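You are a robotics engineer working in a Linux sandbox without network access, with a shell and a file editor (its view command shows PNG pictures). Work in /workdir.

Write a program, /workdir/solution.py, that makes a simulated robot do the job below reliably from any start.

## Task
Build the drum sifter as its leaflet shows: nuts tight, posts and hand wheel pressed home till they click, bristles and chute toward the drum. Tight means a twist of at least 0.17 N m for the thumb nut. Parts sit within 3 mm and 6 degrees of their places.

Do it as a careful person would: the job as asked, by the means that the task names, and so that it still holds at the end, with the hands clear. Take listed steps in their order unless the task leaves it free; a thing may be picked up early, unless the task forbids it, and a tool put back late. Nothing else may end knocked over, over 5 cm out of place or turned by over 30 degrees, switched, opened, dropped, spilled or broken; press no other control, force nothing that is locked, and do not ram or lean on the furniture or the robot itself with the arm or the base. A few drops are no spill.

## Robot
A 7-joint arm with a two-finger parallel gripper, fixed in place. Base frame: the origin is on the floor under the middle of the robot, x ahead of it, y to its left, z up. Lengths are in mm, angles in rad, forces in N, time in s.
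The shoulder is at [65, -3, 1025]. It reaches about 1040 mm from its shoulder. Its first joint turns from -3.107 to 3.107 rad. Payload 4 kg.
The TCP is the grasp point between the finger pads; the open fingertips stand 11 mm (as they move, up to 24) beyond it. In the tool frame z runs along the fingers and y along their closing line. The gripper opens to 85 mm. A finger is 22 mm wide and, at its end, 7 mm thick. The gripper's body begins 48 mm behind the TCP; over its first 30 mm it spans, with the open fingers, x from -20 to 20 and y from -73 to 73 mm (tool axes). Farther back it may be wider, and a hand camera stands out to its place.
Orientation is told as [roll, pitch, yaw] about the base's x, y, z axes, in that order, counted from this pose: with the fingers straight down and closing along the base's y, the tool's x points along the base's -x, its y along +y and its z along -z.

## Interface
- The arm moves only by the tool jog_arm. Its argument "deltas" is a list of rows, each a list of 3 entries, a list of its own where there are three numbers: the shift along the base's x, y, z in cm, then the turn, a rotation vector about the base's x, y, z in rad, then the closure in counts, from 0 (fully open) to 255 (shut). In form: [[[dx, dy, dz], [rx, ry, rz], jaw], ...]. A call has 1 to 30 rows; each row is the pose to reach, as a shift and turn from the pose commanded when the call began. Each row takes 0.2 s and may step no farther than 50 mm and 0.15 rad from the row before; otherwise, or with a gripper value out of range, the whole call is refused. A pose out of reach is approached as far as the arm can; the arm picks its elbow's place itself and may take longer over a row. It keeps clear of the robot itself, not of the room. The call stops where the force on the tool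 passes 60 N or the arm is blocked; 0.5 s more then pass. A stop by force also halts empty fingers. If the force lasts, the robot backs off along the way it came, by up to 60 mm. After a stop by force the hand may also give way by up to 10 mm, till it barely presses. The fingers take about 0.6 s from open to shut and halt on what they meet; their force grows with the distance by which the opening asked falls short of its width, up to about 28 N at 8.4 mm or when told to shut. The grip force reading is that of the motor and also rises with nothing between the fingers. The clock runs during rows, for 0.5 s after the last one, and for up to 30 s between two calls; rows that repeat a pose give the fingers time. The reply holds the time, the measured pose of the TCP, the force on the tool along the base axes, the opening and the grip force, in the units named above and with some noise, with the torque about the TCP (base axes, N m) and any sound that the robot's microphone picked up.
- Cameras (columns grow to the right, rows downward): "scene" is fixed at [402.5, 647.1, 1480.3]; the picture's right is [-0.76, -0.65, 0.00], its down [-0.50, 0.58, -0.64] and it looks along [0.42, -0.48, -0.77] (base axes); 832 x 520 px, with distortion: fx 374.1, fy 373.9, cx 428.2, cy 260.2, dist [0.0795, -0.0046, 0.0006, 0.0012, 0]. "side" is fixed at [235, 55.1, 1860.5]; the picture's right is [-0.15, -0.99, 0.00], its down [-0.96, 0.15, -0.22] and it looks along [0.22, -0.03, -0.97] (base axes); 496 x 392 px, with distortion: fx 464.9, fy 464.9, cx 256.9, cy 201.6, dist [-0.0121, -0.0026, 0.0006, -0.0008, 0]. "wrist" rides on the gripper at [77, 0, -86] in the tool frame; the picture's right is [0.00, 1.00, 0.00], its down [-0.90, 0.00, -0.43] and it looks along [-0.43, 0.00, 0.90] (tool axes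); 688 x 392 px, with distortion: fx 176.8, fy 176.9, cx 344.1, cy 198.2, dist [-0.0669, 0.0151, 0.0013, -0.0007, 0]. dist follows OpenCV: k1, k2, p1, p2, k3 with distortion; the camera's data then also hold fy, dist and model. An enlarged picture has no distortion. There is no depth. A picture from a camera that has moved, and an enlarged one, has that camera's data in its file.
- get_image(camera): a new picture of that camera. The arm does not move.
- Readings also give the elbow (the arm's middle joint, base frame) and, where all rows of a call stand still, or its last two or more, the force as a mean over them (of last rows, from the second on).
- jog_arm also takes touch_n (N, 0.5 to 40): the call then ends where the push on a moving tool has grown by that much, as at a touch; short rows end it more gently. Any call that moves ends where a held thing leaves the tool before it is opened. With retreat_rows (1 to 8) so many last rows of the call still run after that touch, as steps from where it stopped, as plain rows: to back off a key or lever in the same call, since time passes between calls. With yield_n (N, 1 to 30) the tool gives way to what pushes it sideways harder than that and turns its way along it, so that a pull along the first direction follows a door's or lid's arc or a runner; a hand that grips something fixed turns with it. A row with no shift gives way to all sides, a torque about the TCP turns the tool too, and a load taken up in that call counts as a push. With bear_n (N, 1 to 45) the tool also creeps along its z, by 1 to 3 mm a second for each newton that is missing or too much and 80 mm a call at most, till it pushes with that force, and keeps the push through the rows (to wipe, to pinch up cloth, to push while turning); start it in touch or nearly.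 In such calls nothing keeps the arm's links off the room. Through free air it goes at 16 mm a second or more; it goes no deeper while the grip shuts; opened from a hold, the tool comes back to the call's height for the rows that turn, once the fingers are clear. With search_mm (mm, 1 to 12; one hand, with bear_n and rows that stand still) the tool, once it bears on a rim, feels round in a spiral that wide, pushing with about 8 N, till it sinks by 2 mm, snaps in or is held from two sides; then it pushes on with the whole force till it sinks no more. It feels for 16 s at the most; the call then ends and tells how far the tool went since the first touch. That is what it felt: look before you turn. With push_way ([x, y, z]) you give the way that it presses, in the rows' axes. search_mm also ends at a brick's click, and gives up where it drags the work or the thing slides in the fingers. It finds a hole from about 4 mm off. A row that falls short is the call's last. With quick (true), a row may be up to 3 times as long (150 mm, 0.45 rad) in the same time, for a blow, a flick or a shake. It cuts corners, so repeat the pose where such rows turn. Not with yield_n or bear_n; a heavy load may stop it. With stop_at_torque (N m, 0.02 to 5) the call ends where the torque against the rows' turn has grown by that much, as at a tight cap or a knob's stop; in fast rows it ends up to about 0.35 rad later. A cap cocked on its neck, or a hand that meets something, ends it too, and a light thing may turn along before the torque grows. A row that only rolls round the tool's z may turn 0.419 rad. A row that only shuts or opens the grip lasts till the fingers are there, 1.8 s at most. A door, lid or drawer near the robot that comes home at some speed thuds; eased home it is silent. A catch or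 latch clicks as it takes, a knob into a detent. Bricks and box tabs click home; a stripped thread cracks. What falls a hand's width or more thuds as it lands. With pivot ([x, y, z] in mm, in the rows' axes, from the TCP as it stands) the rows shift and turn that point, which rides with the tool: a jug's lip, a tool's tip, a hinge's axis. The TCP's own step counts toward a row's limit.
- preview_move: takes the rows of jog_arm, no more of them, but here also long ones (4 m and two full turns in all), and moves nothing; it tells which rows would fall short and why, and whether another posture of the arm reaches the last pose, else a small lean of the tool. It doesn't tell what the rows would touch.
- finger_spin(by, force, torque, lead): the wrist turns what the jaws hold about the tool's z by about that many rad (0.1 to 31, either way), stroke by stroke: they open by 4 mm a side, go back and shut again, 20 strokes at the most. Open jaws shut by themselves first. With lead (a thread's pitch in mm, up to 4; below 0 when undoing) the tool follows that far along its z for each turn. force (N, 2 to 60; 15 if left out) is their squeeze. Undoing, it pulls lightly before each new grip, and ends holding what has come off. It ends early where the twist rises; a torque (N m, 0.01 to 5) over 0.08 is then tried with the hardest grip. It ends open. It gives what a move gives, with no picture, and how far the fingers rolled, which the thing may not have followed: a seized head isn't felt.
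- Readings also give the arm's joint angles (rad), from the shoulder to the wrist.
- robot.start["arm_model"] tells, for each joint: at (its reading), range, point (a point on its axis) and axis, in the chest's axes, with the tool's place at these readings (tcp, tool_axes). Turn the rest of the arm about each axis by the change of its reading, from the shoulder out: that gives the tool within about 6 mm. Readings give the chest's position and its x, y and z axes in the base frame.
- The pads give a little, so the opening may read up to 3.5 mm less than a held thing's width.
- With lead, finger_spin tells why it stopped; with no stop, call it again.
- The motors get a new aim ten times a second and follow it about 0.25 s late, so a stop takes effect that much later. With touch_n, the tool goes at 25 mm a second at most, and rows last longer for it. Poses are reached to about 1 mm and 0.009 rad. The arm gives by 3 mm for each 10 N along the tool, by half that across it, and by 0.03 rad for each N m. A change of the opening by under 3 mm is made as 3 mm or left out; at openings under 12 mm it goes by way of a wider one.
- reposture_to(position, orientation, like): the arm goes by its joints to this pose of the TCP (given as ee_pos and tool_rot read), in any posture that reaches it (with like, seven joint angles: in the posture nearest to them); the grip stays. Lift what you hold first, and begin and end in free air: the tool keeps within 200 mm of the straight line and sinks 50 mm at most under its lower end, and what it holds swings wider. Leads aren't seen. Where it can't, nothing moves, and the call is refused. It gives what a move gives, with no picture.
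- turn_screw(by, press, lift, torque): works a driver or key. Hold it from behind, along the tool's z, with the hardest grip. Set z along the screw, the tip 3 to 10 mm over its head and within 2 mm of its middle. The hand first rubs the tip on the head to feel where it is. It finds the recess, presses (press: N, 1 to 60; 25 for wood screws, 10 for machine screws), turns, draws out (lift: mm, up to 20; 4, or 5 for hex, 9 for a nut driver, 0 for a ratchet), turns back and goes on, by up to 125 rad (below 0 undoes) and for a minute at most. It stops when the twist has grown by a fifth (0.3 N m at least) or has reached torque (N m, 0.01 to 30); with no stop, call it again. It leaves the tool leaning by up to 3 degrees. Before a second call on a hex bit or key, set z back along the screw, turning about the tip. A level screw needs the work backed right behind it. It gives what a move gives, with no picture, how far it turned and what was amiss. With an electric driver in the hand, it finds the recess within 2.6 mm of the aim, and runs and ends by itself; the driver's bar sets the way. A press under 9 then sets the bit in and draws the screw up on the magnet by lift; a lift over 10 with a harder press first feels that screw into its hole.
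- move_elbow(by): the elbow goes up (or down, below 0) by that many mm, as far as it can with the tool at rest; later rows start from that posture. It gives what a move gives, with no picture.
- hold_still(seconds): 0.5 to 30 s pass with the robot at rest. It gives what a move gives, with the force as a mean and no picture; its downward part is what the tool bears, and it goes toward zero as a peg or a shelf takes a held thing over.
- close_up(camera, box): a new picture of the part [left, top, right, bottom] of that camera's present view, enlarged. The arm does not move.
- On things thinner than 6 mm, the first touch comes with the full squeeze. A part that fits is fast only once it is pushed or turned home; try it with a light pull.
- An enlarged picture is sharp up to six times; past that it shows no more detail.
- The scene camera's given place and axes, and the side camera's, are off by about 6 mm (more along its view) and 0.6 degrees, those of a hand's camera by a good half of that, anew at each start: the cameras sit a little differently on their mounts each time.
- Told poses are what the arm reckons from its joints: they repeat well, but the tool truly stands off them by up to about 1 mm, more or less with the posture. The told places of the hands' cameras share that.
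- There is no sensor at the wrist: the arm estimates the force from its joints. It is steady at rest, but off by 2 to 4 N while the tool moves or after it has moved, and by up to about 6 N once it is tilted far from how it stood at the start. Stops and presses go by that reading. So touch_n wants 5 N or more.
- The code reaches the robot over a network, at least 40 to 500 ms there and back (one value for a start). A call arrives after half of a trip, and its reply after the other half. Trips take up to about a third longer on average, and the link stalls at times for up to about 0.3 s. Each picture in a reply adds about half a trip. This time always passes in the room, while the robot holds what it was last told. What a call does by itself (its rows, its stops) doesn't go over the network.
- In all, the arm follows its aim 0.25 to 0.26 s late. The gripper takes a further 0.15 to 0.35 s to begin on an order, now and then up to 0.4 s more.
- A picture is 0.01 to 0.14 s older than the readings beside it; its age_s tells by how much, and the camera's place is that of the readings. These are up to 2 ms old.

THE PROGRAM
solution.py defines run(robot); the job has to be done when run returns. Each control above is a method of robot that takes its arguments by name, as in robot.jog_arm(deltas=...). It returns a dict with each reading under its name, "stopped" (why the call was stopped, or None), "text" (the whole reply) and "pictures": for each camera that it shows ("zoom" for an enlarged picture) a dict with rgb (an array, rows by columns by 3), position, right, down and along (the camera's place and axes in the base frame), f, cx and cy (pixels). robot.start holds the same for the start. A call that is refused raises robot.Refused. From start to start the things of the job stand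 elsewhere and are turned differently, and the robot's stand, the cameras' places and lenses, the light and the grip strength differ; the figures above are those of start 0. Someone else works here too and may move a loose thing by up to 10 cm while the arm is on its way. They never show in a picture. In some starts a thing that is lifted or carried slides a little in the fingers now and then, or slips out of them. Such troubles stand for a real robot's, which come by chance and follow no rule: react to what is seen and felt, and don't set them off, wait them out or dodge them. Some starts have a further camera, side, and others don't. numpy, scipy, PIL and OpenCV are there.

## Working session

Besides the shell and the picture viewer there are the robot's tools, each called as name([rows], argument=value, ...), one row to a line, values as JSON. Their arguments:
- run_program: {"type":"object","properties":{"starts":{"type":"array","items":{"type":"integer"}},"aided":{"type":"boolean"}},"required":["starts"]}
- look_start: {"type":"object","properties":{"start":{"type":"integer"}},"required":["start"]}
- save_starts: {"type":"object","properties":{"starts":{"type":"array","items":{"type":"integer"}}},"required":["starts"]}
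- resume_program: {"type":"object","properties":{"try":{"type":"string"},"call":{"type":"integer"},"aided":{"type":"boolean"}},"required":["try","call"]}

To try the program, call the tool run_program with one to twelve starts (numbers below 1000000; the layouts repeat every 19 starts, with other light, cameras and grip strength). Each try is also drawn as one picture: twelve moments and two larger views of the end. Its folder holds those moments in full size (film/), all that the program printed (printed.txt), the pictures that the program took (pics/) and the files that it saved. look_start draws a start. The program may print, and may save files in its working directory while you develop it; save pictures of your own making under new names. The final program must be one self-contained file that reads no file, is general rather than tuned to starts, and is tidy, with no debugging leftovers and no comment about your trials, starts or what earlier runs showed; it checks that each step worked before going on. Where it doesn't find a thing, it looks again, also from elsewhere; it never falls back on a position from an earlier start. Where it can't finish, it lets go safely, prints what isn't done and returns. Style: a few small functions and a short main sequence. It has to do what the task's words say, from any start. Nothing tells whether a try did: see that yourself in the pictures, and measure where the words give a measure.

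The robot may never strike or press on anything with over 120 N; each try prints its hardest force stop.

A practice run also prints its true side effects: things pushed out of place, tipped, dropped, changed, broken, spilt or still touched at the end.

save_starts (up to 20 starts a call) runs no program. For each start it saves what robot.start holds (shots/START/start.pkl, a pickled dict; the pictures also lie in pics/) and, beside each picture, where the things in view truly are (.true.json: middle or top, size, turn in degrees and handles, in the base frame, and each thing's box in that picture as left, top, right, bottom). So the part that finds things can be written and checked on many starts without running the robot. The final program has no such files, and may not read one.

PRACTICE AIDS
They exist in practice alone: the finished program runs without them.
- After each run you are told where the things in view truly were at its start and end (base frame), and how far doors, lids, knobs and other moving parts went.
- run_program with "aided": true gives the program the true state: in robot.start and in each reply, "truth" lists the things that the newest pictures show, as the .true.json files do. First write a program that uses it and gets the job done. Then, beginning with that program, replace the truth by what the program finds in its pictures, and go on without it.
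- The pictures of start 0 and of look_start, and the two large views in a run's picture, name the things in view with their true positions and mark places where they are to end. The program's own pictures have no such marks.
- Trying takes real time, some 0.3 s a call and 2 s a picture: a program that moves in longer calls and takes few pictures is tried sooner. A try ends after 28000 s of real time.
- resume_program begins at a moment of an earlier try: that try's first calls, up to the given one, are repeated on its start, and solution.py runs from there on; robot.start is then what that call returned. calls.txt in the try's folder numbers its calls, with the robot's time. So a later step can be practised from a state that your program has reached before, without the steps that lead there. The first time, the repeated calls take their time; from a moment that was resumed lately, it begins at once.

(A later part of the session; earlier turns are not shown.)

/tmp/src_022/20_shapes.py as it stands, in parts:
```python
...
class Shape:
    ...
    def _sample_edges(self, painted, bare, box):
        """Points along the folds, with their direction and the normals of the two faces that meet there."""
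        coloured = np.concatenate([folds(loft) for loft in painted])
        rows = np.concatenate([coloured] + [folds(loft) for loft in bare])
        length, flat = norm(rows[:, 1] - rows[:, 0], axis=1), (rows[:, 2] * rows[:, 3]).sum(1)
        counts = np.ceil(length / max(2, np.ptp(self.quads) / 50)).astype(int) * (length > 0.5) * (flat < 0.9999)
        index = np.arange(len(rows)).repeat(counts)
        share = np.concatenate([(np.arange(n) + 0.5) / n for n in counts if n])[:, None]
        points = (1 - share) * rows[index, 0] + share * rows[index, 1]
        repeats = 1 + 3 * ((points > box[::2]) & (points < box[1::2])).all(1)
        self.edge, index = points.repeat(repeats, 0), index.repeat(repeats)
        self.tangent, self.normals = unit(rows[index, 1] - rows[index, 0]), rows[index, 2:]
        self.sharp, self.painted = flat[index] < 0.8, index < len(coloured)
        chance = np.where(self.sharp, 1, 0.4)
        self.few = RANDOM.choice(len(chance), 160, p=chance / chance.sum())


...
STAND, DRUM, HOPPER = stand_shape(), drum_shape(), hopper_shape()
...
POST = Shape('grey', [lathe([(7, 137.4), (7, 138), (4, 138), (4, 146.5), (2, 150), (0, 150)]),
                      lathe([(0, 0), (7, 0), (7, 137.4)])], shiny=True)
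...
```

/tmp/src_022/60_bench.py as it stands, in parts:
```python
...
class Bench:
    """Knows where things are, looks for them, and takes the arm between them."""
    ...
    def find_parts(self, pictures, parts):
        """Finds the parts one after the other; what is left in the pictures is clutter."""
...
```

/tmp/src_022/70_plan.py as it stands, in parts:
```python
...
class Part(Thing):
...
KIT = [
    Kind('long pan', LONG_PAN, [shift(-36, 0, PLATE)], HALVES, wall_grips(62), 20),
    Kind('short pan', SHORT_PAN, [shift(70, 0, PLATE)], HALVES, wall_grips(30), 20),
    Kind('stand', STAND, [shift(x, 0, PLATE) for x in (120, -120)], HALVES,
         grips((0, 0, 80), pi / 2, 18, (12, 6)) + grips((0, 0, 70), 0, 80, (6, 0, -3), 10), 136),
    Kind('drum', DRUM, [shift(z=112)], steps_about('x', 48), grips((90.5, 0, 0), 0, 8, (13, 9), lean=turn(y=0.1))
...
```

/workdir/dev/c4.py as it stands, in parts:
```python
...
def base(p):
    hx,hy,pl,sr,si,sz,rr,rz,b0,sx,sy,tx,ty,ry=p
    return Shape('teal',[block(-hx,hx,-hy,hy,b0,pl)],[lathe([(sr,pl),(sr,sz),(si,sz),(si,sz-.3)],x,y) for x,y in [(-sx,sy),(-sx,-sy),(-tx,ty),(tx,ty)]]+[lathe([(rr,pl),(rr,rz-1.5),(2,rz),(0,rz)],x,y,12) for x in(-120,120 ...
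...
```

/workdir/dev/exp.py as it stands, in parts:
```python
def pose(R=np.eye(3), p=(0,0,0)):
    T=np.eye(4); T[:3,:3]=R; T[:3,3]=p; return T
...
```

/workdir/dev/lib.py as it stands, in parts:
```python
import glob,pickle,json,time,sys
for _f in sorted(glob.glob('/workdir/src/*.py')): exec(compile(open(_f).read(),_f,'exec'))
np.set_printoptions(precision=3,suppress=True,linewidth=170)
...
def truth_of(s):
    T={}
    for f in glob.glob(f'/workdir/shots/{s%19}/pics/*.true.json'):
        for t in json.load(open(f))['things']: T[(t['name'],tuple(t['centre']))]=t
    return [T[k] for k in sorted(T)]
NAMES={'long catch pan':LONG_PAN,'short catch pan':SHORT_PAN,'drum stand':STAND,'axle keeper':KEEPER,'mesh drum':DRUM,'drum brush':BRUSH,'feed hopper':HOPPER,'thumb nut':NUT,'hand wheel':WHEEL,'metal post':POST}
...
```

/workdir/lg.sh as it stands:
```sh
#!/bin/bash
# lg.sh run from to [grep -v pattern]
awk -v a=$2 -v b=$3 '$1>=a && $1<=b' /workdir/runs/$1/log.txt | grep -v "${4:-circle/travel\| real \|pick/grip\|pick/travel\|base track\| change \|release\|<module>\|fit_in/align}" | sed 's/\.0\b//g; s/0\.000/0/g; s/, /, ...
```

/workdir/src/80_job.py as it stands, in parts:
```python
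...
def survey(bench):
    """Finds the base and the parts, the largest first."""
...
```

run_program(starts=[20,21,23,27,30,37])

```text
start 20: the program ran to its end; ended at 454 s after 257 calls; force stops 0; side effects: none; picture: runs/022_start20/film.png
truly, at the start (base frame, mm): long catch pan middle [360.0, 275.0, 755.0], turned -90.0 degrees; short catch pan middle [371.0, 136.0, 755.0], turned -178.0 degrees; drum stand middle [555.0, 555.0, 799.0], turned -90.0 degrees; axle keeper middle [643.0, 657.0, 746.0], turned -109.0 degrees; drum stand middle [555.0, 505.0, 799.0], turned -90.0 degrees; axle keeper middle [535.0, 647.0, 746.0], turned 139.0 degrees; mesh drum middle [356.0, -77.0, 802.0], turned 180.0 degrees; drum brush middle [457.0, -55.0, 756.0], turned 92.0 degrees; feed hopper middle [330.0, 437.0, 787.0], turned 8.0 degrees; thumb nut middle [396.0, 383.0, 750.0], turned 157.0 degrees; thumb nut middle [423.0, 457.0, 756.0], turned 36.0 degrees; thumb nut middle [737.0, 504.0, 747.0], turned -140.0 degrees; thumb nut middle [486.0, 442.0, 756.0], turned -122.0 degrees; hand wheel middle [715.0, -75.0, 752.0], turned 180.0 degrees; metal post middle [608.0, -5.0, 824.0], turned -90.0 degrees; metal post middle [608.0, -55.0, 824.0], turned -90.0 degrees
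truly, at the end (base frame, mm): long catch pan middle [526.0, 231.0, 773.0], turned -90.0 degrees; short catch pan middle [525.0, 124.0, 773.0], turned -90.0 degrees; drum stand middle [555.0, 555.0, 799.0], turned -90.0 degrees; axle keeper middle [643.0, 657.0, 746.0], turned -109.0 degrees; drum stand middle [555.0, 505.0, 799.0], turned -90.0 degrees; axle keeper middle [535.0, 647.0, 746.0], turned 139.0 degrees; mesh drum middle [356.0, -77.0, 802.0], turned 180.0 degrees; drum brush middle [457.0, -55.0, 756.0], turned 92.0 degrees; feed hopper middle [330.0, 437.0, 787.0], turned 8.0 degrees; thumb nut middle [396.0, 383.0, 750.0], turned 157.0 degrees; thumb nut middle [423.0, 457.0, 756.0], turned 36.0 degrees; thumb nut middle [737.0, 504.0, 747.0], turned -140.0 degrees; thumb nut middle [486.0, 442.0, 756.0], turned -122.0 degrees; hand wheel middle [715.0, -75.0, 752.0], turned 180.0 degrees; metal post middle [608.0, -5.0, 824.0], turned -90.0 degrees; metal post middle [608.0, -55.0, 824.0], turned -90.0 degrees
Not done: the stand and all after it.
robot s 454 real 545

start 21: the program ran to its end; ended at 1817 s after 667 calls; force stops 0; side effects: none; picture: runs/022_start21/film.png
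truly, at the start (base frame, mm): long catch pan middle [173.0, 364.0, 755.0], turned -148.0 degrees; short catch pan middle [298.0, 292.0, 755.0], turned -39.0 degrees; drum stand middle [141.0, 714.0, 799.0], turned -45.0 degrees; axle keeper middle [224.0, 809.0, 746.0], turned -109.0 degrees; drum stand middle [177.0, 679.0, 799.0], turned -45.0 degrees; axle keeper middle [327.0, 766.0, 746.0], turned 85.0 degrees; mesh drum middle [436.0, 102.0, 802.0], turned -144.0 degrees; drum brush middle [626.0, 161.0, 758.0], turned 163.0 degrees; feed hopper middle [67.0, 480.0, 787.0], turned 44.0 degrees; thumb nut middle [26.0, 725.0, 747.0], turned 150.0 degrees; thumb nut middle [119.0, 562.0, 756.0], turned 111.0 degrees; thumb nut middle [-30.0, 583.0, 747.0], turned 3.0 degrees; thumb nut middle [204.0, 252.0, 747.0], turned 165.0 degrees; hand wheel middle [738.0, 388.0, 752.0], turned 168.0 degrees; metal post middle [552.0, 338.0, 824.0], turned -43.0 degrees; metal post middle [589.0, 304.0, 824.0], turned -43.0 degrees
truly, at the end (base frame, mm): long catch pan middle [348.0, 463.0, 773.0], turned -45.0 degrees; short catch pan middle [424.0, 389.0, 773.0], turned 134.0 degrees; drum stand middle [460.0, 354.0, 808.0], turned -45.0 degrees; axle keeper middle [290.0, 524.0, 864.0], turned -45.0 degrees; drum stand middle [290.0, 523.0, 808.0], turned -45.0 degrees; axle keeper middle [458.0, 354.0, 864.0], turned -45.0 degrees; mesh drum middle [382.0, 431.0, 852.0], turned -135.0 degrees; drum brush middle [641.0, 200.0, 758.0], turned 163.0 degrees; feed hopper middle [67.0, 480.0, 787.0], turned 44.0 degrees; thumb nut middle [440.0, 335.0, 877.0], turned 53.0 degrees; thumb nut middle [309.0, 543.0, 877.0], turned 57.0 degrees; thumb nut middle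 [271.0, 504.0, 877.0], turned -97.0 degrees; thumb nut middle [479.0, 373.0, 877.0], turned -61.0 degrees; hand wheel middle [484.0, 331.0, 852.0], turned 45.0 degrees; metal post middle [465.0, 444.0, 833.0], turned 32.0 degrees; metal post middle [247.0, 481.0, 833.0], turned 85.0 degrees
Not done: the brush and all after it.
robot s 1817 real 1779

start 23: the program ran to its end; ended at 1952 s after 738 calls; force stops 0; side effects: dr post0 on the floor; picture: runs/022_start23/film.png
truly, at the start (base frame, mm): long catch pan middle [404.0, 204.0, 755.0], turned -89.0 degrees; short catch pan middle [389.0, 82.0, 755.0], turned -89.0 degrees; drum stand middle [606.0, 488.0, 799.0], turned -93.0 degrees; axle keeper middle [710.0, 462.0, 746.0], turned -157.0 degrees; drum stand middle [604.0, 439.0, 799.0], turned -93.0 degrees; axle keeper middle [487.0, 380.0, 755.0], turned 171.0 degrees; mesh drum middle [375.0, -143.0, 802.0], turned -179.0 degrees; drum brush middle [552.0, -101.0, 758.0], turned -90.0 degrees; feed hopper middle [375.0, 431.0, 787.0], turned 14.0 degrees; thumb nut middle [457.0, 532.0, 751.0], turned 28.0 degrees; thumb nut middle [549.0, 394.0, 756.0], turned -128.0 degrees; thumb nut middle [526.0, 452.0, 756.0], turned -27.0 degrees; thumb nut middle [625.0, 552.0, 747.0], turned -124.0 degrees; hand wheel middle [820.0, -162.0, 752.0], turned 172.0 degrees; metal post middle [658.0, -49.0, 824.0], turned -90.0 degrees; metal post middle [658.0, -99.0, 824.0], turned -90.0 degrees
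truly, at the end (base frame, mm): long catch pan middle [575.0, 181.0, 773.0], turned 90.0 degrees; short catch pan middle [575.0, 76.0, 773.0], turned 90.0 degrees; drum stand middle [576.0, 265.0, 808.0], turned -91.0 degrees; axle keeper middle [575.0, 264.0, 864.0], turned 90.0 degrees; drum stand middle [574.0, 24.0, 808.0], turned -91.0 degrees; axle keeper middle [575.0, 24.0, 864.0], turned 89.0 degrees; mesh drum middle [575.0, 134.0, 852.0], turned 179.0 degrees; drum brush middle [552.0, -101.0, 758.0], turned -90.0 degrees; feed hopper middle [375.0, 431.0, 787.0], turned 14.0 degrees; thumb nut middle [602.0, 24.0, 877.0], turned -119.0 degrees; thumb nut middle [548.0, 265.0, 877.0], turned -111.0 degrees; thumb nut middle [602.0, 264.0, 877.0], turned 10.0 degrees; thumb nut middle [548.0, 25.0, 877.0], turned 93.0 degrees; hand wheel middle [574.0, -9.0, 852.0], turned -1.0 degrees; metal post middle [345.0, 620.0, 7.0], turned -109.0 degrees; metal post middle [515.0, 265.0, 833.0], turned 7.0 degrees
Not done: the post and all after it.
robot s 1952 real 2090

start 27: the program ran to its end; ended at 1800 s after 602 calls; force stops 0; side effects: none; picture: runs/022_start27/film.png
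truly, at the start (base frame, mm): long catch pan middle [333.0, 160.0, 755.0], turned -89.0 degrees; short catch pan middle [326.0, 42.0, 755.0], turned -79.0 degrees; drum stand middle [555.0, 455.0, 799.0], turned -90.0 degrees; axle keeper middle [695.0, 438.0, 746.0], turned -12.0 degrees; drum stand middle [555.0, 405.0, 799.0], turned -90.0 degrees; axle keeper middle [574.0, 262.0, 749.0], turned 81.0 degrees; mesh drum middle [309.0, -181.0, 802.0], turned -179.0 degrees; drum brush middle [757.0, -236.0, 749.0], turned 166.0 degrees; feed hopper middle [317.0, 392.0, 787.0], turned 5.0 degrees; thumb nut middle [334.0, 527.0, 747.0], turned 140.0 degrees; thumb nut middle [421.0, 427.0, 756.0], turned 110.0 degrees; thumb nut middle [664.0, 507.0, 747.0], turned 1.0 degrees; thumb nut middle [570.0, 322.0, 756.0], turned -148.0 degrees; hand wheel middle [544.0, -114.0, 761.0], turned 54.0 degrees; metal post middle [606.0, -104.0, 824.0], turned -92.0 degrees; metal post middle [605.0, -154.0, 824.0], turned -92.0 degrees
truly, at the end (base frame, mm): long catch pan middle [523.0, 129.0, 773.0], turned 90.0 degrees; short catch pan middle [524.0, 24.0, 773.0], turned 89.0 degrees; drum stand middle [524.0, -25.0, 808.0], turned -90.0 degrees; axle keeper middle [523.0, -26.0, 864.0], turned -90.0 degrees; drum stand middle [525.0, 215.0, 808.0], turned -90.0 degrees; axle keeper middle [525.0, 215.0, 864.0], turned 90.0 degrees; mesh drum middle [524.0, 84.0, 852.0], turned 180.0 degrees; drum brush middle [578.0, 93.0, 905.0], turned -90.0 degrees; feed hopper middle [525.0, 202.0, 907.0], turned -90.0 degrees; thumb nut middle [498.0, 215.0, 877.0], turned 85.0 degrees; thumb nut middle [552.0, 214.0, 877.0], turned 132.0 degrees; thumb nut middle [551.0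, -26.0, 877.0], turned 94.0 degrees; thumb nut middle [497.0, -25.0, 877.0], turned -121.0 degrees; hand wheel middle [524.0, -58.0, 852.0], turned 180.0 degrees; metal post middle [593.0, 154.0, 833.0], turned 174.0 degrees; metal post middle [585.0, 214.0, 833.0], turned -123.0 degrees
robot s 1800 real 1748

start 30: the program ran to its end; ended at 540 s after 355 calls; force stops 0; side effects: none; picture: runs/022_start30/film.png
truly, at the start (base frame, mm): long catch pan middle [387.0, 159.0, 755.0], turned 3.0 degrees; short catch pan middle [402.0, -3.0, 755.0], turned -80.0 degrees; drum stand middle [605.0, 405.0, 799.0], turned -90.0 degrees; axle keeper middle [563.0, 512.0, 746.0], turned -70.0 degrees; drum stand middle [605.0, 355.0, 799.0], turned -90.0 degrees; axle keeper middle [756.0, 380.0, 746.0], turned 114.0 degrees; mesh drum middle [390.0, -231.0, 802.0], turned 172.0 degrees; drum brush middle [544.0, -203.0, 758.0], turned -90.0 degrees; feed hopper middle [387.0, 305.0, 787.0], turned 0.0 degrees; thumb nut middle [384.0, 449.0, 747.0], turned 159.0 degrees; thumb nut middle [448.0, 322.0, 747.0], turned 114.0 degrees; thumb nut middle [320.0, 277.0, 747.0], turned -35.0 degrees; thumb nut middle [477.0, 444.0, 751.0], turned 7.0 degrees; hand wheel middle [760.0, -364.0, 752.0], turned -48.0 degrees; metal post middle [650.0, -152.0, 824.0], turned -90.0 degrees; metal post middle [650.0, -202.0, 824.0], turned -90.0 degrees
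truly, at the end (base frame, mm): long catch pan middle [575.0, 77.0, 773.0], turned -89.0 degrees; short catch pan middle [575.0, -29.0, 773.0], turned 90.0 degrees; drum stand middle [576.0, -78.0, 808.0], turned -90.0 degrees; axle keeper middle [563.0, 512.0, 746.0], turned -70.0 degrees; drum stand middle [636.0, 359.0, 799.0], turned -81.0 degrees; axle keeper middle [756.0, 380.0, 746.0], turned 114.0 degrees; mesh drum middle [390.0, -231.0, 802.0], turned 172.0 degrees; drum brush middle [544.0, -203.0, 758.0], turned -90.0 degrees; feed hopper middle [387.0, 305.0, 787.0], turned 0.0 degrees; thumb nut middle [384.0, 449.0, 747.0], turned 159.0 degrees; thumb nut middle [445.0, 322.0, 747.0], turned 110.0 degrees; thumb nut middle [320.0, 277.0, 747.0], turned -35.0 degrees; thumb nut middle [477.0, 444.0, 751.0], turned 7.0 degrees; hand wheel middle [760.0, -364.0, 752.0], turned -48.0 degrees; metal post middle [650.0, -152.0, 824.0], turned -90.0 degrees; metal post middle [650.0, -202.0, 824.0], turned -90.0 degrees
Not done: the stand and all after it.
robot s 540 real 613

start 37: the program ran to its end; ended at 2106 s after 647 calls; force stops 0; side effects: none; picture: runs/022_start37/film.png
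truly, at the start (base frame, mm): long catch pan middle [190.0, 372.0, 755.0], turned -41.0 degrees; short catch pan middle [272.0, 277.0, 755.0], turned -40.0 degrees; drum stand middle [141.0, 714.0, 799.0], turned -45.0 degrees; axle keeper middle [276.0, 654.0, 755.0], turned -167.0 degrees; drum stand middle [177.0, 679.0, 799.0], turned -45.0 degrees; axle keeper middle [213.0, 857.0, 746.0], turned -24.0 degrees; mesh drum middle [436.0, 86.0, 802.0], turned -139.0 degrees; drum brush middle [517.0, 221.0, 758.0], turned -46.0 degrees; feed hopper middle [58.0, 489.0, 787.0], turned 45.0 degrees; thumb nut middle [235.0, 569.0, 756.0], turned 128.0 degrees; thumb nut middle [40.0, 414.0, 747.0], turned 14.0 degrees; thumb nut middle [107.0, 634.0, 756.0], turned 134.0 degrees; thumb nut middle [98.0, 532.0, 747.0], turned 141.0 degrees; hand wheel middle [704.0, 371.0, 752.0], turned 110.0 degrees; metal post middle [558.0, 331.0, 824.0], turned -46.0 degrees; metal post middle [593.0, 295.0, 824.0], turned -46.0 degrees
truly, at the end (base frame, mm): long catch pan middle [349.0, 463.0, 773.0], turned 134.0 degrees; short catch pan middle [424.0, 388.0, 773.0], turned 135.0 degrees; drum stand middle [290.0, 523.0, 808.0], turned -45.0 degrees; axle keeper middle [458.0, 352.0, 864.0], turned 135.0 degrees; drum stand middle [458.0, 352.0, 808.0], turned -45.0 degrees; axle keeper middle [290.0, 523.0, 864.0], turned -45.0 degrees; mesh drum middle [382.0, 430.0, 852.0], turned -135.0 degrees; drum brush middle [413.0, 475.0, 905.0], turned -45.0 degrees; feed hopper middle [299.0, 514.0, 907.0], turned -45.0 degrees; thumb nut middle [309.0, 542.0, 877.0], turned 59.0 degrees; thumb nut middle [271.0, 504.0, 877.0], turned 14.0 degrees; thumb nut middle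 [439.0, 333.0, 877.0], turned 86.0 degrees; thumb nut middle [478.0, 371.0, 877.0], turned 149.0 degrees; hand wheel middle [482.0, 328.0, 852.0], turned 45.0 degrees; metal post middle [381.0, 528.0, 833.0], turned 24.0 degrees; metal post middle [465.0, 442.0, 833.0], turned -52.0 degrees
robot s 2106 real 2012
```

```bash
cd /workdir; ./sm.sh $(cd runs; ls -d 022*)
```

```text
== 022_start20   454 real 545 cpu 132 MB 515 | Not done: the stand and all after it. robot s 454 real 545 
 stand0.28 stand0.23 | 121 long: @ s2 [1.1 -0.0 0.01] | 198 short: @ s-1 [0.4 0.3 0.01] | 245 stand: low0.31 wide0.26 low0.23 stand0.22 low0.33 stand0.15 low0.26
== 022_start21  1817 real 1779 cpu 183 MB 577 | Not done: the brush and all after it. robot s 1817 real 1779 
 | 89 long: @ s-2 [1.4 0.7 0.03] | 160 short: @ s1 [0.3 0.8 0.03] | 202 stand: @ s111 feel s0 [1.6 -0.9 0.00] | 257 stand: @ s-0 [0.8 -0.9 0.00] | 308 drum: @ s2 [1.6 0.5 0.00] | 347 keeper: @ p125 p122 s25 feel s0 [0.9 -0.2 0.00] | 407 keeper: @ p1010 p58 PARK s3 @ s-0 [0.8 -0.4 0.00] | 482 nut: @ s6 r16 r16 r7! | 700 nut: @ s6 r16 r16 r7! | 918 nut: @ trk s6 r16 r16 r6! | 1127 nut: @ s6 r16 r16 r10! | 1361 wheel: @ s19 snap feel s0 | 1405 post: @ s1 snap | 1449 post: @ s2 snap | 1491 post: @ s2 snap | 1530 post: @ H s22 feel s21 feel s6 [0.4 1.2 0.00] s1 snap | 1634 brush: @ @ @ @ picktouch@1705 @ picktouch@1723 @ picktouch@1741 @ picktouch@1759 @ picktouch@1777 @ picktouch@1795 @ picktouch@1813
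== 022_start23  1952 real 2090 cpu 176 MB 509 | Not done: the post and all after it. robot s 1952 real 2090 
 | 94 long: @ s1 [0.2 0.1 0.01] | 169 short: @ s2 [0.2 0.9 0.03] | 218 stand: @ s124 feel s-1 [0.6 0.0 0.00] | 276 stand: @ s110 feel s-0 [0.5 0.2 0.00] | 328 drum: @ s3 feel s2 [0.9 0.6 0.01] | 378 keeper: @ s11 feel s1 [1.4 0.8 0.00] | 425 keeper: @ p64 PARK s3 @ s10 feel s0 [1.2 0.5 0.00] | 507 nut: @ s6 r16 r16 r6! | 724 nut: @ s6 r15 r16 r7! | 944 nut: @ p58 PARK s3 @ LOST @ s6 r14 r16 r8! | 1231 nut: @ p3040 p50 PARK s4 @ s12 feel s6 r16 r16 r6! | 1479 wheel: @ s18 snap feel s-1 | 1522 post: @ s2 snap | 1565 post: @ s2 snap | 1605 post: @ s30 feel s29 feel s29 s28 feel s28 feel s13 s27 feel s27 feel s26 H PARK s4 @ LOST thud low0.23 wide0.25 post0.14 low0.15 post0.20 low0.15
== 022_start27  1800 real 1748 cpu 166 MB 552 | robot s 1800 real 1748 
 | 104 long: @ s3 feel s-2 [2.4 1.4 0.00] | 196 short: @ s5 feel s-0 [2.2 -0.8 0.01] | 247 stand: @ s110 feel s11 feel s-0 [2.0 -0.2 0.00] | 325 stand: @ s1 [0.5 0.1 0.00] | 383 drum: @ s1 [1.6 1.0 0.00] | 428 keeper: @ s11 feel s0 [2.2 0.4 0.00] | 481 keeper: @ p1020 p58 g26 PARK s3 @ s0 [1.1 -0.1 0.01] | 569 nut: @ s7 r16 r16 r7! | 790 nut: @ s6 r16 r16 r7! | 1011 nut: @ trk trk s7 r17 r16 r6! | 1222 nut: @ p66 PARK s3 @ s7 r15 r16 r8! | 1486 wheel: @ s17 snap feel s-1 | 1533 post: @ s2 snap | 1577 post: @ s2 snap | 1622 post: @ s2 snap | 1665 post: @ s2 snap | 1706 brush: @ s0 [1.7 2.0 0.00] | 1753 hopper: @ s0 [1.5 0.3 0.03]
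== 022_start30   540 real 613 cpu 141 MB 513 | Not done: the stand and all after it. robot s 540 real 613 
 stand0.20 stand0.17 | 111 long: @ s1 [0.5 -0.8 0.01] | 185 short: @ s-0 [0.9 -0.3 0.00] | 232 stand: low0.17 wide0.23 low0.20 @ s-0 [0.6 -0.3 0.00] | 379 stand: low0.17 wide0.15 low0.17 stand0.23 low0.19 stand0.21 low0.26
== 022_start37  2106 real 2012 cpu 177 MB 583 | robot s 2106 real 2012 
 stand0.21 stand0.23 | 131 long: @ s-2 [0.5 0.2 0.00] | 220 short: @ s0 [0.4 -0.6 0.00] | 281 stand: wide0.59 @ s111 feel s12 feel s0 [3.0 -0.3 0.01] s111 feel s1 [0.5 -0.6 0.00] | 451 stand: FORCE@478 wide0.59 @ s1 [1.1 -0.2 0.00] | 544 drum: @ s1 [1.9 0.7 0.01] | 595 keeper: @ s11 feel s0 [0.6 0.4 0.00] | 654 keeper: @ p49 p31 g45 s1 [0.4 0.3 0.01] | 713 nut: @ s7 r16 r16 r6! | 949 nut: @ s6 r16 r16 r7! | 1179 nut: @ s7 r16 r16 r6! | 1404 nut: low0.34 @ s7 r16 r16 r6! | 1633 wheel: @ snap s0 | 1686 post: @ s2 snap | 1740 post: @ s1 snap | 1794 post: @ s2 snap | 1849 post: @ s2 snap | 1900 brush: @ LOST @ @ @ trk trk s1 [0.8 0.7 0.00] | 2046 hopper: @ s1 [0.9 0.5 0.00]
```

```bash
cd /workdir; for r in 022_start20 022_start30 022_start37; do grep "found stand" runs/$r/log.txt | head -5 | cut -c1-150; done; cd dev; cat > sh.py <<'E'
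import sys,cv2,numpy as np
cols=int(sys.argv[1]); ims=[]
for k in sys.argv[2:]:
    if ':' in k: r,k=k.split(':')
    ims.append(cv2.imread(f'/workdir/runs/{r}/d{int(k):03d}.jpg'))
w=min(688,1500//cols); ims=[cv2.resize(i,(w,w*392//688),interpolation=cv2.INTER_AREA) for i in ims]
while len(ims)%cols: ims.append(ims[0]*0)
cv2.imwrite('/workdir/pics/a.png',np.vstack([np.hstack(ims[i:i+cols]) for i in range(0,len(ims),cols)]))
E
f(){ grep "found stand 1" ../runs/$1/log.txt | sed -n $2p | sed 's/.*pics \[//; s/\]//; s/,//'; }
python3 sh.py 3 022_start20:$(f 022_start20 1) 022_start30:$(f 022_start30 1) 022_start37:$(f 022_start37 1)
```

```text
  121 found stand None [0.28] <523.4 504.9 848.0 | -2.083 -2.217 0.160> moved  pics []
  121 found stand None [0.23] <526.9 554.9 847.1 | -1.963 -2.251 0.232> moved  pics []
  255 found stand 105 [0.31, 0.23] <571.6 532.1 818.2 | 0.294 2.360 -1.476> moved [64.0, -17.2, -0.3] pics [19, 20]
  268 found stand 260 [0.24, 0.26] <521.8 504.5 848.5 | -2.131 -2.198 0.106> moved [0.2, 0.3, 0.3] pics [21, 22, 23]
  278 found stand 105 [0.23, 0.2] <517.6 529.5 794.3 | 0.126 1.567 -0.126> moved [50.4, 16.8, -4.4] pics [24, 25]
  111 found stand None [0.2] <626.1 381.7 824.4 | -2.903 -0.113 0.770> moved  pics []
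  111 found stand None [0.17] <609.0 319.4 780.0 | 0.687 1.796 1.796> moved  pics []
  242 found stand 105 [0.17, 0.09] <582.7 372.8 733.3 | -0.042 -0.014 0.105> moved [-19.4, -12.4, 1.9] pics [19, 20]
  252 found stand 260 [0.22, 0.23] <619.3 385.9 830.7 | -2.981 -0.129 0.660> moved [-3.1, 1.9, 4.2] pics [21, 22, 23]
  261 found stand 105 [0.2, 0.11] <562.7 392.7 755.7 | 0.079 1.569 -0.079> moved [11.2, 0.5, -25.6] pics [24, 25]
  131 found stand None [0.21] <134.7 681.6 849.3 | -2.908 -1.189 -0.000> moved  pics []
  131 found stand None [0.23] <173.7 746.0 769.1 | 0.261 1.721 2.061> moved  pics []
  291 found stand 105 [0.44, 0.16] <179.5 675.1 749.2 | -0.063 0.027 2.356> moved [42.9, -4.6, -0.2] pics [19, 20]
  307 found stand 260 [0.35, 0.59] <175.1 678.7 749.2 | 0.000 0.000 2.357> moved [-2.5, 1.7, 0.1] pics [21, 22, 23]
  316 found stand 105 [0.26, 0.68] <175.3 678.7 749.3 | 0.000 -0.000 2.356> moved [0.2, -0.1, 0.1] pics [24, 25]
```

View /workdir/pics/a.png

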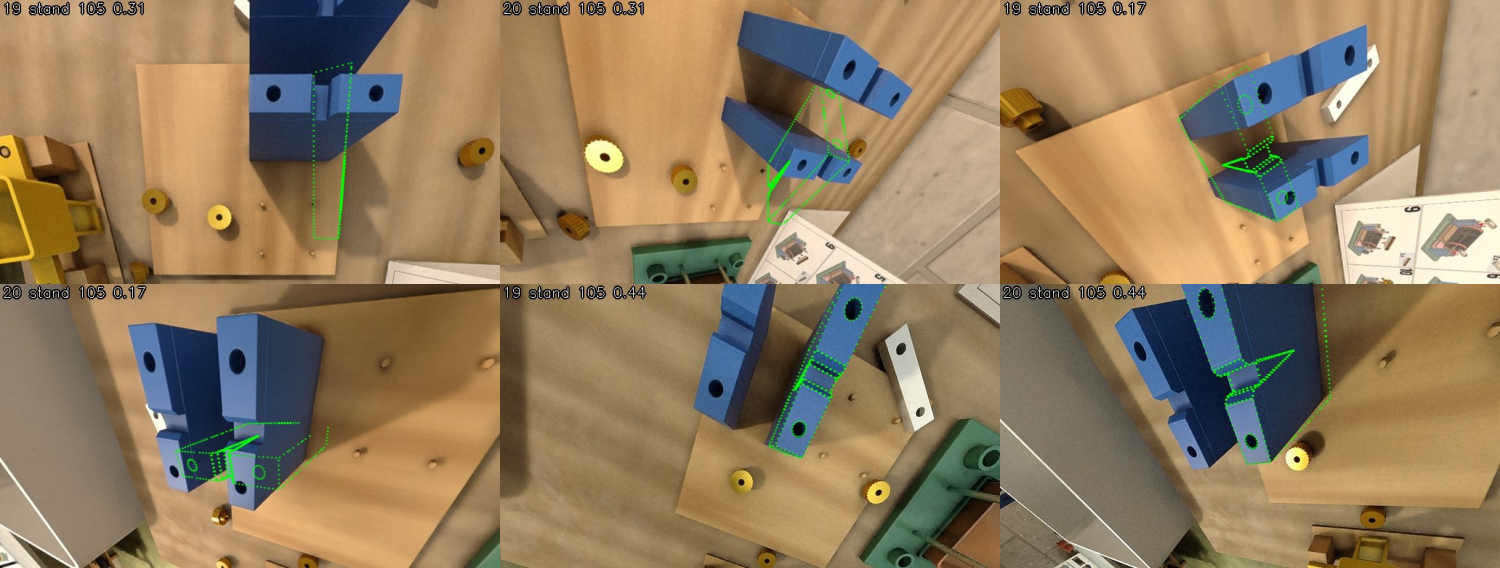

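```bash
cd /workdir; cat > dev/ed.py <<'E'
H,S,V,F,A,B,P,J=['/workdir/src/'+f for f in '10_head.py 20_shapes.py 30_view.py 40_find.py 50_arm.py 60_bench.py 70_plan.py 80_job.py'.split()]
def sub(f,a,b):
    s=open(f).read(); assert a in s,(f,a); open(f,'w').write(s.replace(a,b))
E
cd dev; python3 - <<'E'
from ed import *
sub(S,"* (flat < 0.9999)","* (abs(flat) < 0.9999)")
sub(S,"chance = np.where(self.sharp, 1, 0.4)","chance = np.where(self.sharp, 1, 0.4) / repeats.repeat(repeats)")
E
cat > su.py <<'E'
from lib import *
import lib
# rerun find_parts on saved surveys
def run1(r):
    S=survey(r); s=int(r.split('start')[1]); TR=truth_of(s); t0=time.time()
    P=[t for t in TR if t['name']=='metal post']; a,b_=sorted([np.array(t['centre']) for t in P],key=lambda c:-c[1]); TR+=[dict(name='metal post',centre=b_+(b_-a)*k,tilt=0) for k in (1,2)]
    b=Bench(None); b.base.pose,b.leaflet.pose,b.mount,b.wood,b.table=S['base'],S['leaflet'],S['mount'],S['wood'],S['base'][2,3]
    b.parts=[Part(k,p) for k in KIT for p in k.places]; sc={}
    lib.log_found=lambda th,found,views,reach: sc.__setitem__(th,found[0][1])
    order=sorted(b.parts,key=lambda part:-part.shape.radius*(part.shape is not POST))
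    b.find_parts(S['pictures'],order); line=r[4:]
    for p in b.parts:
        if p.pose is None: line+=' none'; continue
        t=min([t for t in TR if NAMES[t['name']] is p.shape],key=lambda t:norm(p.middle-t['centre'])); e=norm(p.middle-t['centre'])
        tilt=np.degrees(np.arccos((p.pose@p.kind.twins)[:,2,2].max().clip(-1,1))) if p.shape is not DRUM else 90
        line+=' %s%d'%(p.kind.name[0],100*sc[p])+('!%d'%e if e>10 else '')+('^%d'%tilt if abs(tilt-t['tilt'])>15 else '')
    print(line,'t%d'%(time.time()-t0),flush=True); return b
if __name__=='__main__':
    for r in sys.argv[1:]: run1(r)
E
cat > par.sh <<'E'
#!/bin/bash
# par.sh script args... : two processes
export OMP_NUM_THREADS=1; cd /workdir/dev; s=$1; shift; n=$(( ($#+1)/2 ))
python3 $s "${@:1:$n}" > /tmp/a.txt 2>&1 & python3 $s "${@:$((n+1))}" > /tmp/b.txt 2>&1; wait; cat /tmp/a.txt /tmp/b.txt
E
chmod +x par.sh; ./par.sh su.py $(cd ../runs; ls -d 022* 020_start{24,26,28,38} 021_start{29,34,35,36} 019_start{6,13,14} 017_start{3,12})
```

```text
Still running in the background as job /tmp/bash_jobs.1000/7dd679ed685a (pid 7029).
```

```bash
cd /workdir; ./lg.sh 022_start21 1634 1725 'circle/travel\| real \|found base\|travel' 200; cd dev; python3 sh.py 3 022_start21:$(awk '$1>1634 && $1<1706' ../runs/022_start21/log.txt | grep "found brush" | sed 's/.*pics \[//; s/\]//; s/,//' | tr '\n' ' ' | cut -d' ' -f1-9)
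```

```text
 1634   . handle/release [463.8,442.2,911.8] F [0.7,-2.3,1.3] w 20.8 q [-0.1,0.1,1.3,-0] 
 1634 ==== PART brush <0 68 156 | 0 0 0>
 1639 found brush 118 [0.63,0.67] <619.9 147.3 746.9 | 0.169 -0.041 2.835> moved [0.2,-0.6,-1] pics [136,137]
 1639 offset brush 381 -149 2.66
 1639 plan 12.8 skew 0 w 44 gc 4 lean [7,0] q [[0.1,1.1,0.5,1.1],[-0,1.3,-1.4,1.1]]
 1642   . pick/grip [627.2,112.2,842.7] F [0.3,-1.9,1.3] w 56.8 q [-0.1,-0.4,1.4,0.2] 
 1644 found brush hover [0.73] <619.5 147 748.1 | 0.169 -0.042 2.833> moved [-0.3,-0.3,1.2] pics [138]
 1647   . handle/pick [629.3,156.5,802.1] F [0.4,-0.9,0.1] w 56.8 q [0.1,-0.2,1.2,-0.4] 
 1649   . handle/pick [626.3,158,779.2] F [1.6,-2.4,-0.6] w 56.8 q [0.1,-0.2,1.1,-0.4] 
 1650   . pick/grip [627.9,158.3,782.4] F [1,-1.3,2] w 17.9 q [0.1,-0.2,1.1,-0.4] 
 1651   . release/grip [626.8,158.2,779.1] F [1.7,-2.8,-0.4] w 56 q [0.1,-0.2,1.1,-0.4] 
 1653   . pick/release [630.2,156.6,829.4] F [0.7,-1.8,-1] w 56 q [0.1,-0.2,1.2,-0.4] 
 1658 found brush 118 [0.63,0.08] <627.1 164.1 766.3 | -3.107 0.466 -0> moved [6.5,17.5,0.1] pics [139,140]
 1658 offset brush 371 -147 2.65
 1658 plan 14.1 skew 0 w 44 gc 2 lean [0,0] q [[0,0.9,0.6,1.2],[-0,1.3,-1.4,1.1]]
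 1660   . pick/grip [609.1,203.1,843.7] F [1.1,-3,1.6] w 56 q [0.2,0.3,1.6,-0.2] 
 1662 found brush hover [0.72] <626.7 164.1 748.5 | -0 -0 2.844> moved [-0.5,-0,0.2] pics [141]
 1666   . handle/pick [630.9,176.8,801] F [0.6,-3.8,0.4] w 56 q [0.1,-0.1,1,-0.5] 
 1667   . handle/pick [630.5,175.7,776.4] F [-0.9,-1.4,2] w 56 q [0.1,-0.1,1,-0.5] 
 1669   . pick/grip [631.6,177.5,781.5] F [-0.3,-0.4,-1] w 17.9 q [0.1,-0.1,1,-0.5] stopped in row 1: the held thing left the tool
 1670   . release/grip [631.6,177.5,781.4] F [-0.2,-0.3,-1.2] w 56 q [0.1,-0.1,1,-0.5] 
 1672   . pick/release [631.9,177.3,830.9] F [0,-0.9,-0.6] w 56 q [0.1,-0.1,1.1,-0.5] 
 1677 found brush 118 [0.64,0.08] <631.2 175.4 766.2 | 3.108 -0.457 -0> moved [4.5,11.4,-0.4] pics [142,143]
 1677 offset brush 364 -148 2.65
 1677 plan 14.2 skew 0 w 44 gc 2 lean [0,0] q [[0,1,0.6,1.2],[-0,1.3,-1.4,1.1]]
 1679   . pick/grip [599.7,211.2,844.5] F [0.4,-2.1,-1.9] w 56 q [0.1,0.4,1.3,-0.1] 
 1682 found brush hover [0.72] <630.9 175.3 766.4 | 3.108 -0.458 -0> moved [-0.3,-0.1,0.3] pics [144]
 1685   . handle/pick [635.1,188.7,800.6] F [0.2,-3,1.7] w 56 q [0.1,-0.1,1,-0.5] 
 1686   . handle/pick [634.6,187.5,776.9] F [-0.2,-0.5,1.2] w 56 q [0.1,-0.1,1,-0.5] 
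 1688   . pick/grip [636.2,187.3,781.3] F [0.1,-0.7,4.2] w 17.9 q [0.1,-0.1,1,-0.5] 
 1690   . release/grip [636,187.2,781.3] F [0.6,-0.1,-2.4] w 56 q [0.1,-0.1,1,-0.5] 
 1691   . pick/release [634,186.9,826.9] F [-0.2,-2.7,-0.8] w 56 q [0.1,-0.1,1.1,-0.5] 
 1695 found brush 118 [0.68,0.12] <636 185.4 747.5 | -0.004 0.041 2.839> moved [5.2,10.3,-1.2] pics [145,146]
 1695 offset brush 359 -149 2.66
 1695 plan 14.1 skew 0 w 44 gc 2 lean [1.6,0] q [[-0,1,0.7,1.2],[-0,1.3,-1.4,1.1]]
 1698   . pick/grip [526.2,196.6,848.3] F [0.8,-0.9,1.4] w 56 q [0.2,0.4,1,-0.5] 
 1700 found brush hover [0.71] <635.5 185.6 748.7 | -0.004 0.041 2.838> moved [-0.5,0.2,1.2] pics [147]
 1704   . handle/pick [638.6,199.7,799.7] F [0.3,-1.6,1.8] w 56 q [0.1,-0.1,1.1,-0.6] 
 1705   . handle/pick [639.2,200,795.3] F [-1.1,-1.9,1.9] w 56 q [0.1,-0.1,1,-0.6] stopped in row 4 TOUCH
 1706   . release/grip [639.1,199.6,795.4] F [-0.8,-1.9,1.9] w 56 q [0.1,-0.1,1,-0.6] 
 1707   . pick/release [639.2,200.9,844] F [-2.3,-0.7,-0.9] w 56 q [0.1,-0.1,1.2,-0.6] 
 1712 found brush 118 [0.67,0.72] <635.8 185.6 748.5 | -0 0 2.840> moved [0.3,-0.2,0.1] pics [148,149]
 1712 offset brush 359 -147 2.66
 1712 plan 14.7 skew 0 w 44 gc 2 lean [0,0] q [[-0,1,0.6,1.2],[-0,1.3,-1.4,1.1]]
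 1715   . pick/grip [597.4,218.4,844.2] F [1.6,-0.8,-0.3] w 56 q [0.1,0.6,1,0.1] 
 1718 found brush hover [0.71] <635.5 185.7 748.4 | 0 0 2.840> moved [-0.3,0.1,-0.1] pics [150]
 1721   . handle/pick [639.4,198,801.6] F [-0.2,-1.2,1.7] w 56 q [0.1,-0.1,1,-0.6] 
 1723   . handle/pick [639.7,198.9,794.4] F [-0.7,-1.8,1.6] w 56 q [0.1,-0.1,1,-0.6] stopped in row 5 TOUCH
 1724   . release/grip [639,198.5,794.6] F [0.6,-0.8,1.6] w 56 q [0.1,-0.1,1,-0.6] 
 1725   . pick/release [638.4,198.5,842.8] F [-0.2,-2,-0.2] w 56 q [0.1,-0.1,1.1,-0.6] 
```

View /workdir/pics/a.png

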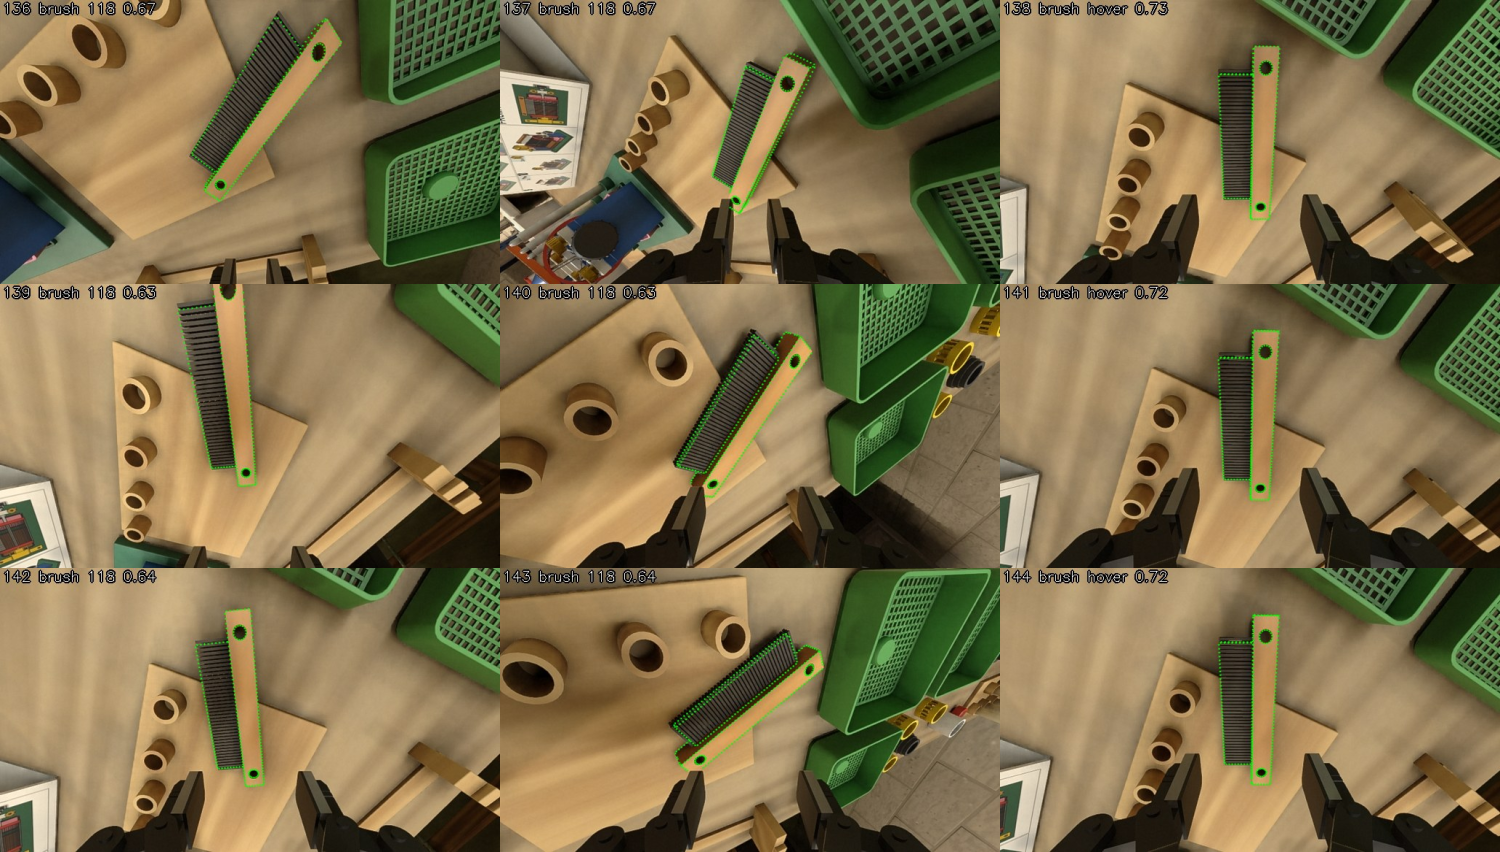

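```bash
cd /workdir; ./lg.sh 022_start23 1605 1850 'circle/travel\| real \|found base\|straighten\|change\|goal\|lay/advance\|fit_in/align\|pick/grip' 190 | head -48; cd dev; python3 sh.py 4 022_start23:$(awk '$1>1605 && $1<1800' ../runs/022_start23/log.txt | grep "hover\| hold " | sed 's/.*pics* \[*//; s/\]//; s/,//' | tr '\n' ' ' | cut -d' ' -f1-12)
```

```text
 1605   . handle/release [514.1,264.6,914.8] F [0.1,1.8,0.9] w 20.8 q [-0.2,0.2,1.1,-0.4] 
 1605 ==== PART post <-60 68 18 | 0 0 0>
 1611 found post 115 [0.43,0.47] <657.9 -48.7 749 | 0 0 -2.526> moved [-0,-0.5,-0.7] pics [128,129]
 1611 offset post 253 -8.79 0
 1611 plan 2 skew 0 w 14 gc 0 lean [0,0] q [[0,1.1,-0.7,1.2],[0,1.2,0.3,1.1]]
 1616   . pick/travel [657.9,-48.9,947.8] F [0.8,2.2,1.1] w 25.6 q [-0.3,0.2,1.4,0.6] 
 1616 found post hover [0.69] <657.7 -49.3 748.9 | 0 0 -2.526> moved [-0.2,-0.7,-0.1] pics [130]
 1619   . handle/pick [657.3,-48.8,887.8] F [-0.9,-0.2,2.3] w 25.6 q [-0.3,0.2,1.2,0.6] 
 1620   . handle/pick [657.8,-49.3,863.6] F [-1,-0.4,4.4] w 25.6 q [-0.3,0.2,1.2,0.6] 
 1623   . handle [657.7,-49.5,899.8] F [-1.6,0.6,-1.3] w 13.4 q [-0.3,0.2,1.2,0.6] 
 1626   . align/travel [642.7,203.4,914.8] F [0.1,1.2,1.4] w 13.4 q [-0.1,0.1,1.3,-0.4] 
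 1626 hold 1 0.46/0.47 <-0.6 0 1.2 | 0.007 0.046 0.001> pic 132
 1628 hold 0 0.53/0.41 <-0.2 0.3 0.1 | -0.001 0.002 0> pic 134
 1630 short 30
 1648   . lay/feel [645.2,203.7,903.8] F [1.2,4.5,6.6] w 13.4 q [-0.1,0.1,1.4,-0.4] went: [0.3,-1.1,-0.6]
 1649 short 29.3
 1666   . lay/feel [644.1,203.6,903.6] F [-1.2,-1.8,9.7] w 13.4 q [-0.1,0.1,1.4,-0.4] went: [-0.1,0.8,-0.7]
 1667 short 28.8
 1668   . handle/fit_in [643.1,207.2,903.7] F [-0.5,-1.8,4.4] w 13.4 q [-0.1,0.1,1.4,-0.4] 
 1671   . align/travel [643.8,204.2,915.4] F [-0.4,1.2,1.7] w 13.4 q [-0.1,0,1.4,-0.6] 
 1671 hold 0 0.42/0.36 <-0.3 -0.5 0.4 | -0.004 -0.015 0> pic 136
 1672 hold 0 0.47/0.42 <0.3 0.1 0.3 | -0.002 -0.008 0> pic 138
 1675 short 28.3
 1692   . lay/feel [644.5,202.7,902.8] F [2.2,2.2,7.2] w 13.4 q [-0,0,1.3,-0.6] went: [0.9,-1,-0.6]
 1693 short 27.5
 1704   . lay/feel [649.3,199.1,888] F [0.7,1.4,3.7] w 13.4 q [-0.1,0,1.2,-0.6] went: [3.9,-4,-14.7] stopped in row 3: it sank and bears again,or is held from two sides
 1706 short 12.9
 1707   . handle/fit_in [643.4,204.3,902.8] F [0.4,0.1,0.4] w 13.4 q [-0,0,1.3,-0.6] 
 1709   . align/travel [644,203.8,917.7] F [-2.1,0.1,0.9] w 13.4 q [-0,0,1.4,-0.6] 
 1709 hold 0 0.42/0.37 <0.9 -0.1 0.4 | 0.004 0.006 0> pic 140
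 1711 hold 0 0.43/0.41 <0.1 -0.4 -0.2 | -0.007 0.001 0> pic 142
 1714 short 27.3
 1731   . lay/feel [643.4,203.3,902.2] F [0.7,2,5.9] w 13.4 q [-0,0,1.3,-0.6] went: [0.6,-1,-0.5]
 1732 short 26.7
 1749   . lay/feel [643.2,204,901.6] F [-0.8,-0.3,8.9] w 13.4 q [-0,0,1.3,-0.6] went: [0.5,1.5,-0.6]
 1751 short 26.1
 1752   . handle/fit_in [642.2,204.4,903.2] F [0.8,-1.1,0.5] w 13.4 q [-0,-0,1.3,-0.6] 
 1756   . park/travel [404,205.3,887.5] F [0.5,1.3,2.1] w 13.4 q [-0.5,0.3,0.9,1] 
 1756 hold 2 0.23/0.52 <0.3 1.4 9.3 | -0.002 -0.071 0.005> pic 143
 1758   . handle/park [404.9,202.7,886.7] F [-0.5,2.6,1.8] w 13.4 q [-0.5,0.3,0.8,1.1] 
 1761   . park/advance [404.4,202.6,867.8] F [-1.9,-0.1,2] w 13.4 q [-0.5,0.3,0.8,1.1] stopped in row 15 TOUCH
 1761 short 4.37
 1762   . release/grip [404.4,202.6,867.8] F [-1.9,-0.2,1.9] w 20.8 q [-0.5,0.3,0.8,1.1] 
 1764   . handle/release [404.6,201.4,917.8] F [2.1,1.1,-0.4] w 20.8 q [-0.6,0.2,0.9,1.1] 
 1771 found post 115 [0.65,0.69] <405.1 204.5 739.8 | 0 0 -1.316> moved [0.4,0.3,-1.4] pics [144,145]
 1771 offset post 237 -18 4.47e-08
 1771 plan 2.02 skew 0 w 14 gc 0 lean [0,0] q [[0,0.7,-1.6,1.9],[0,1.2,0.3,1.1]]
 1776   . pick/travel [404.7,204.4,939.2] F [0.6,2,0.5] w 25.6 q [-0.4,0.2,1,1.4] 
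```

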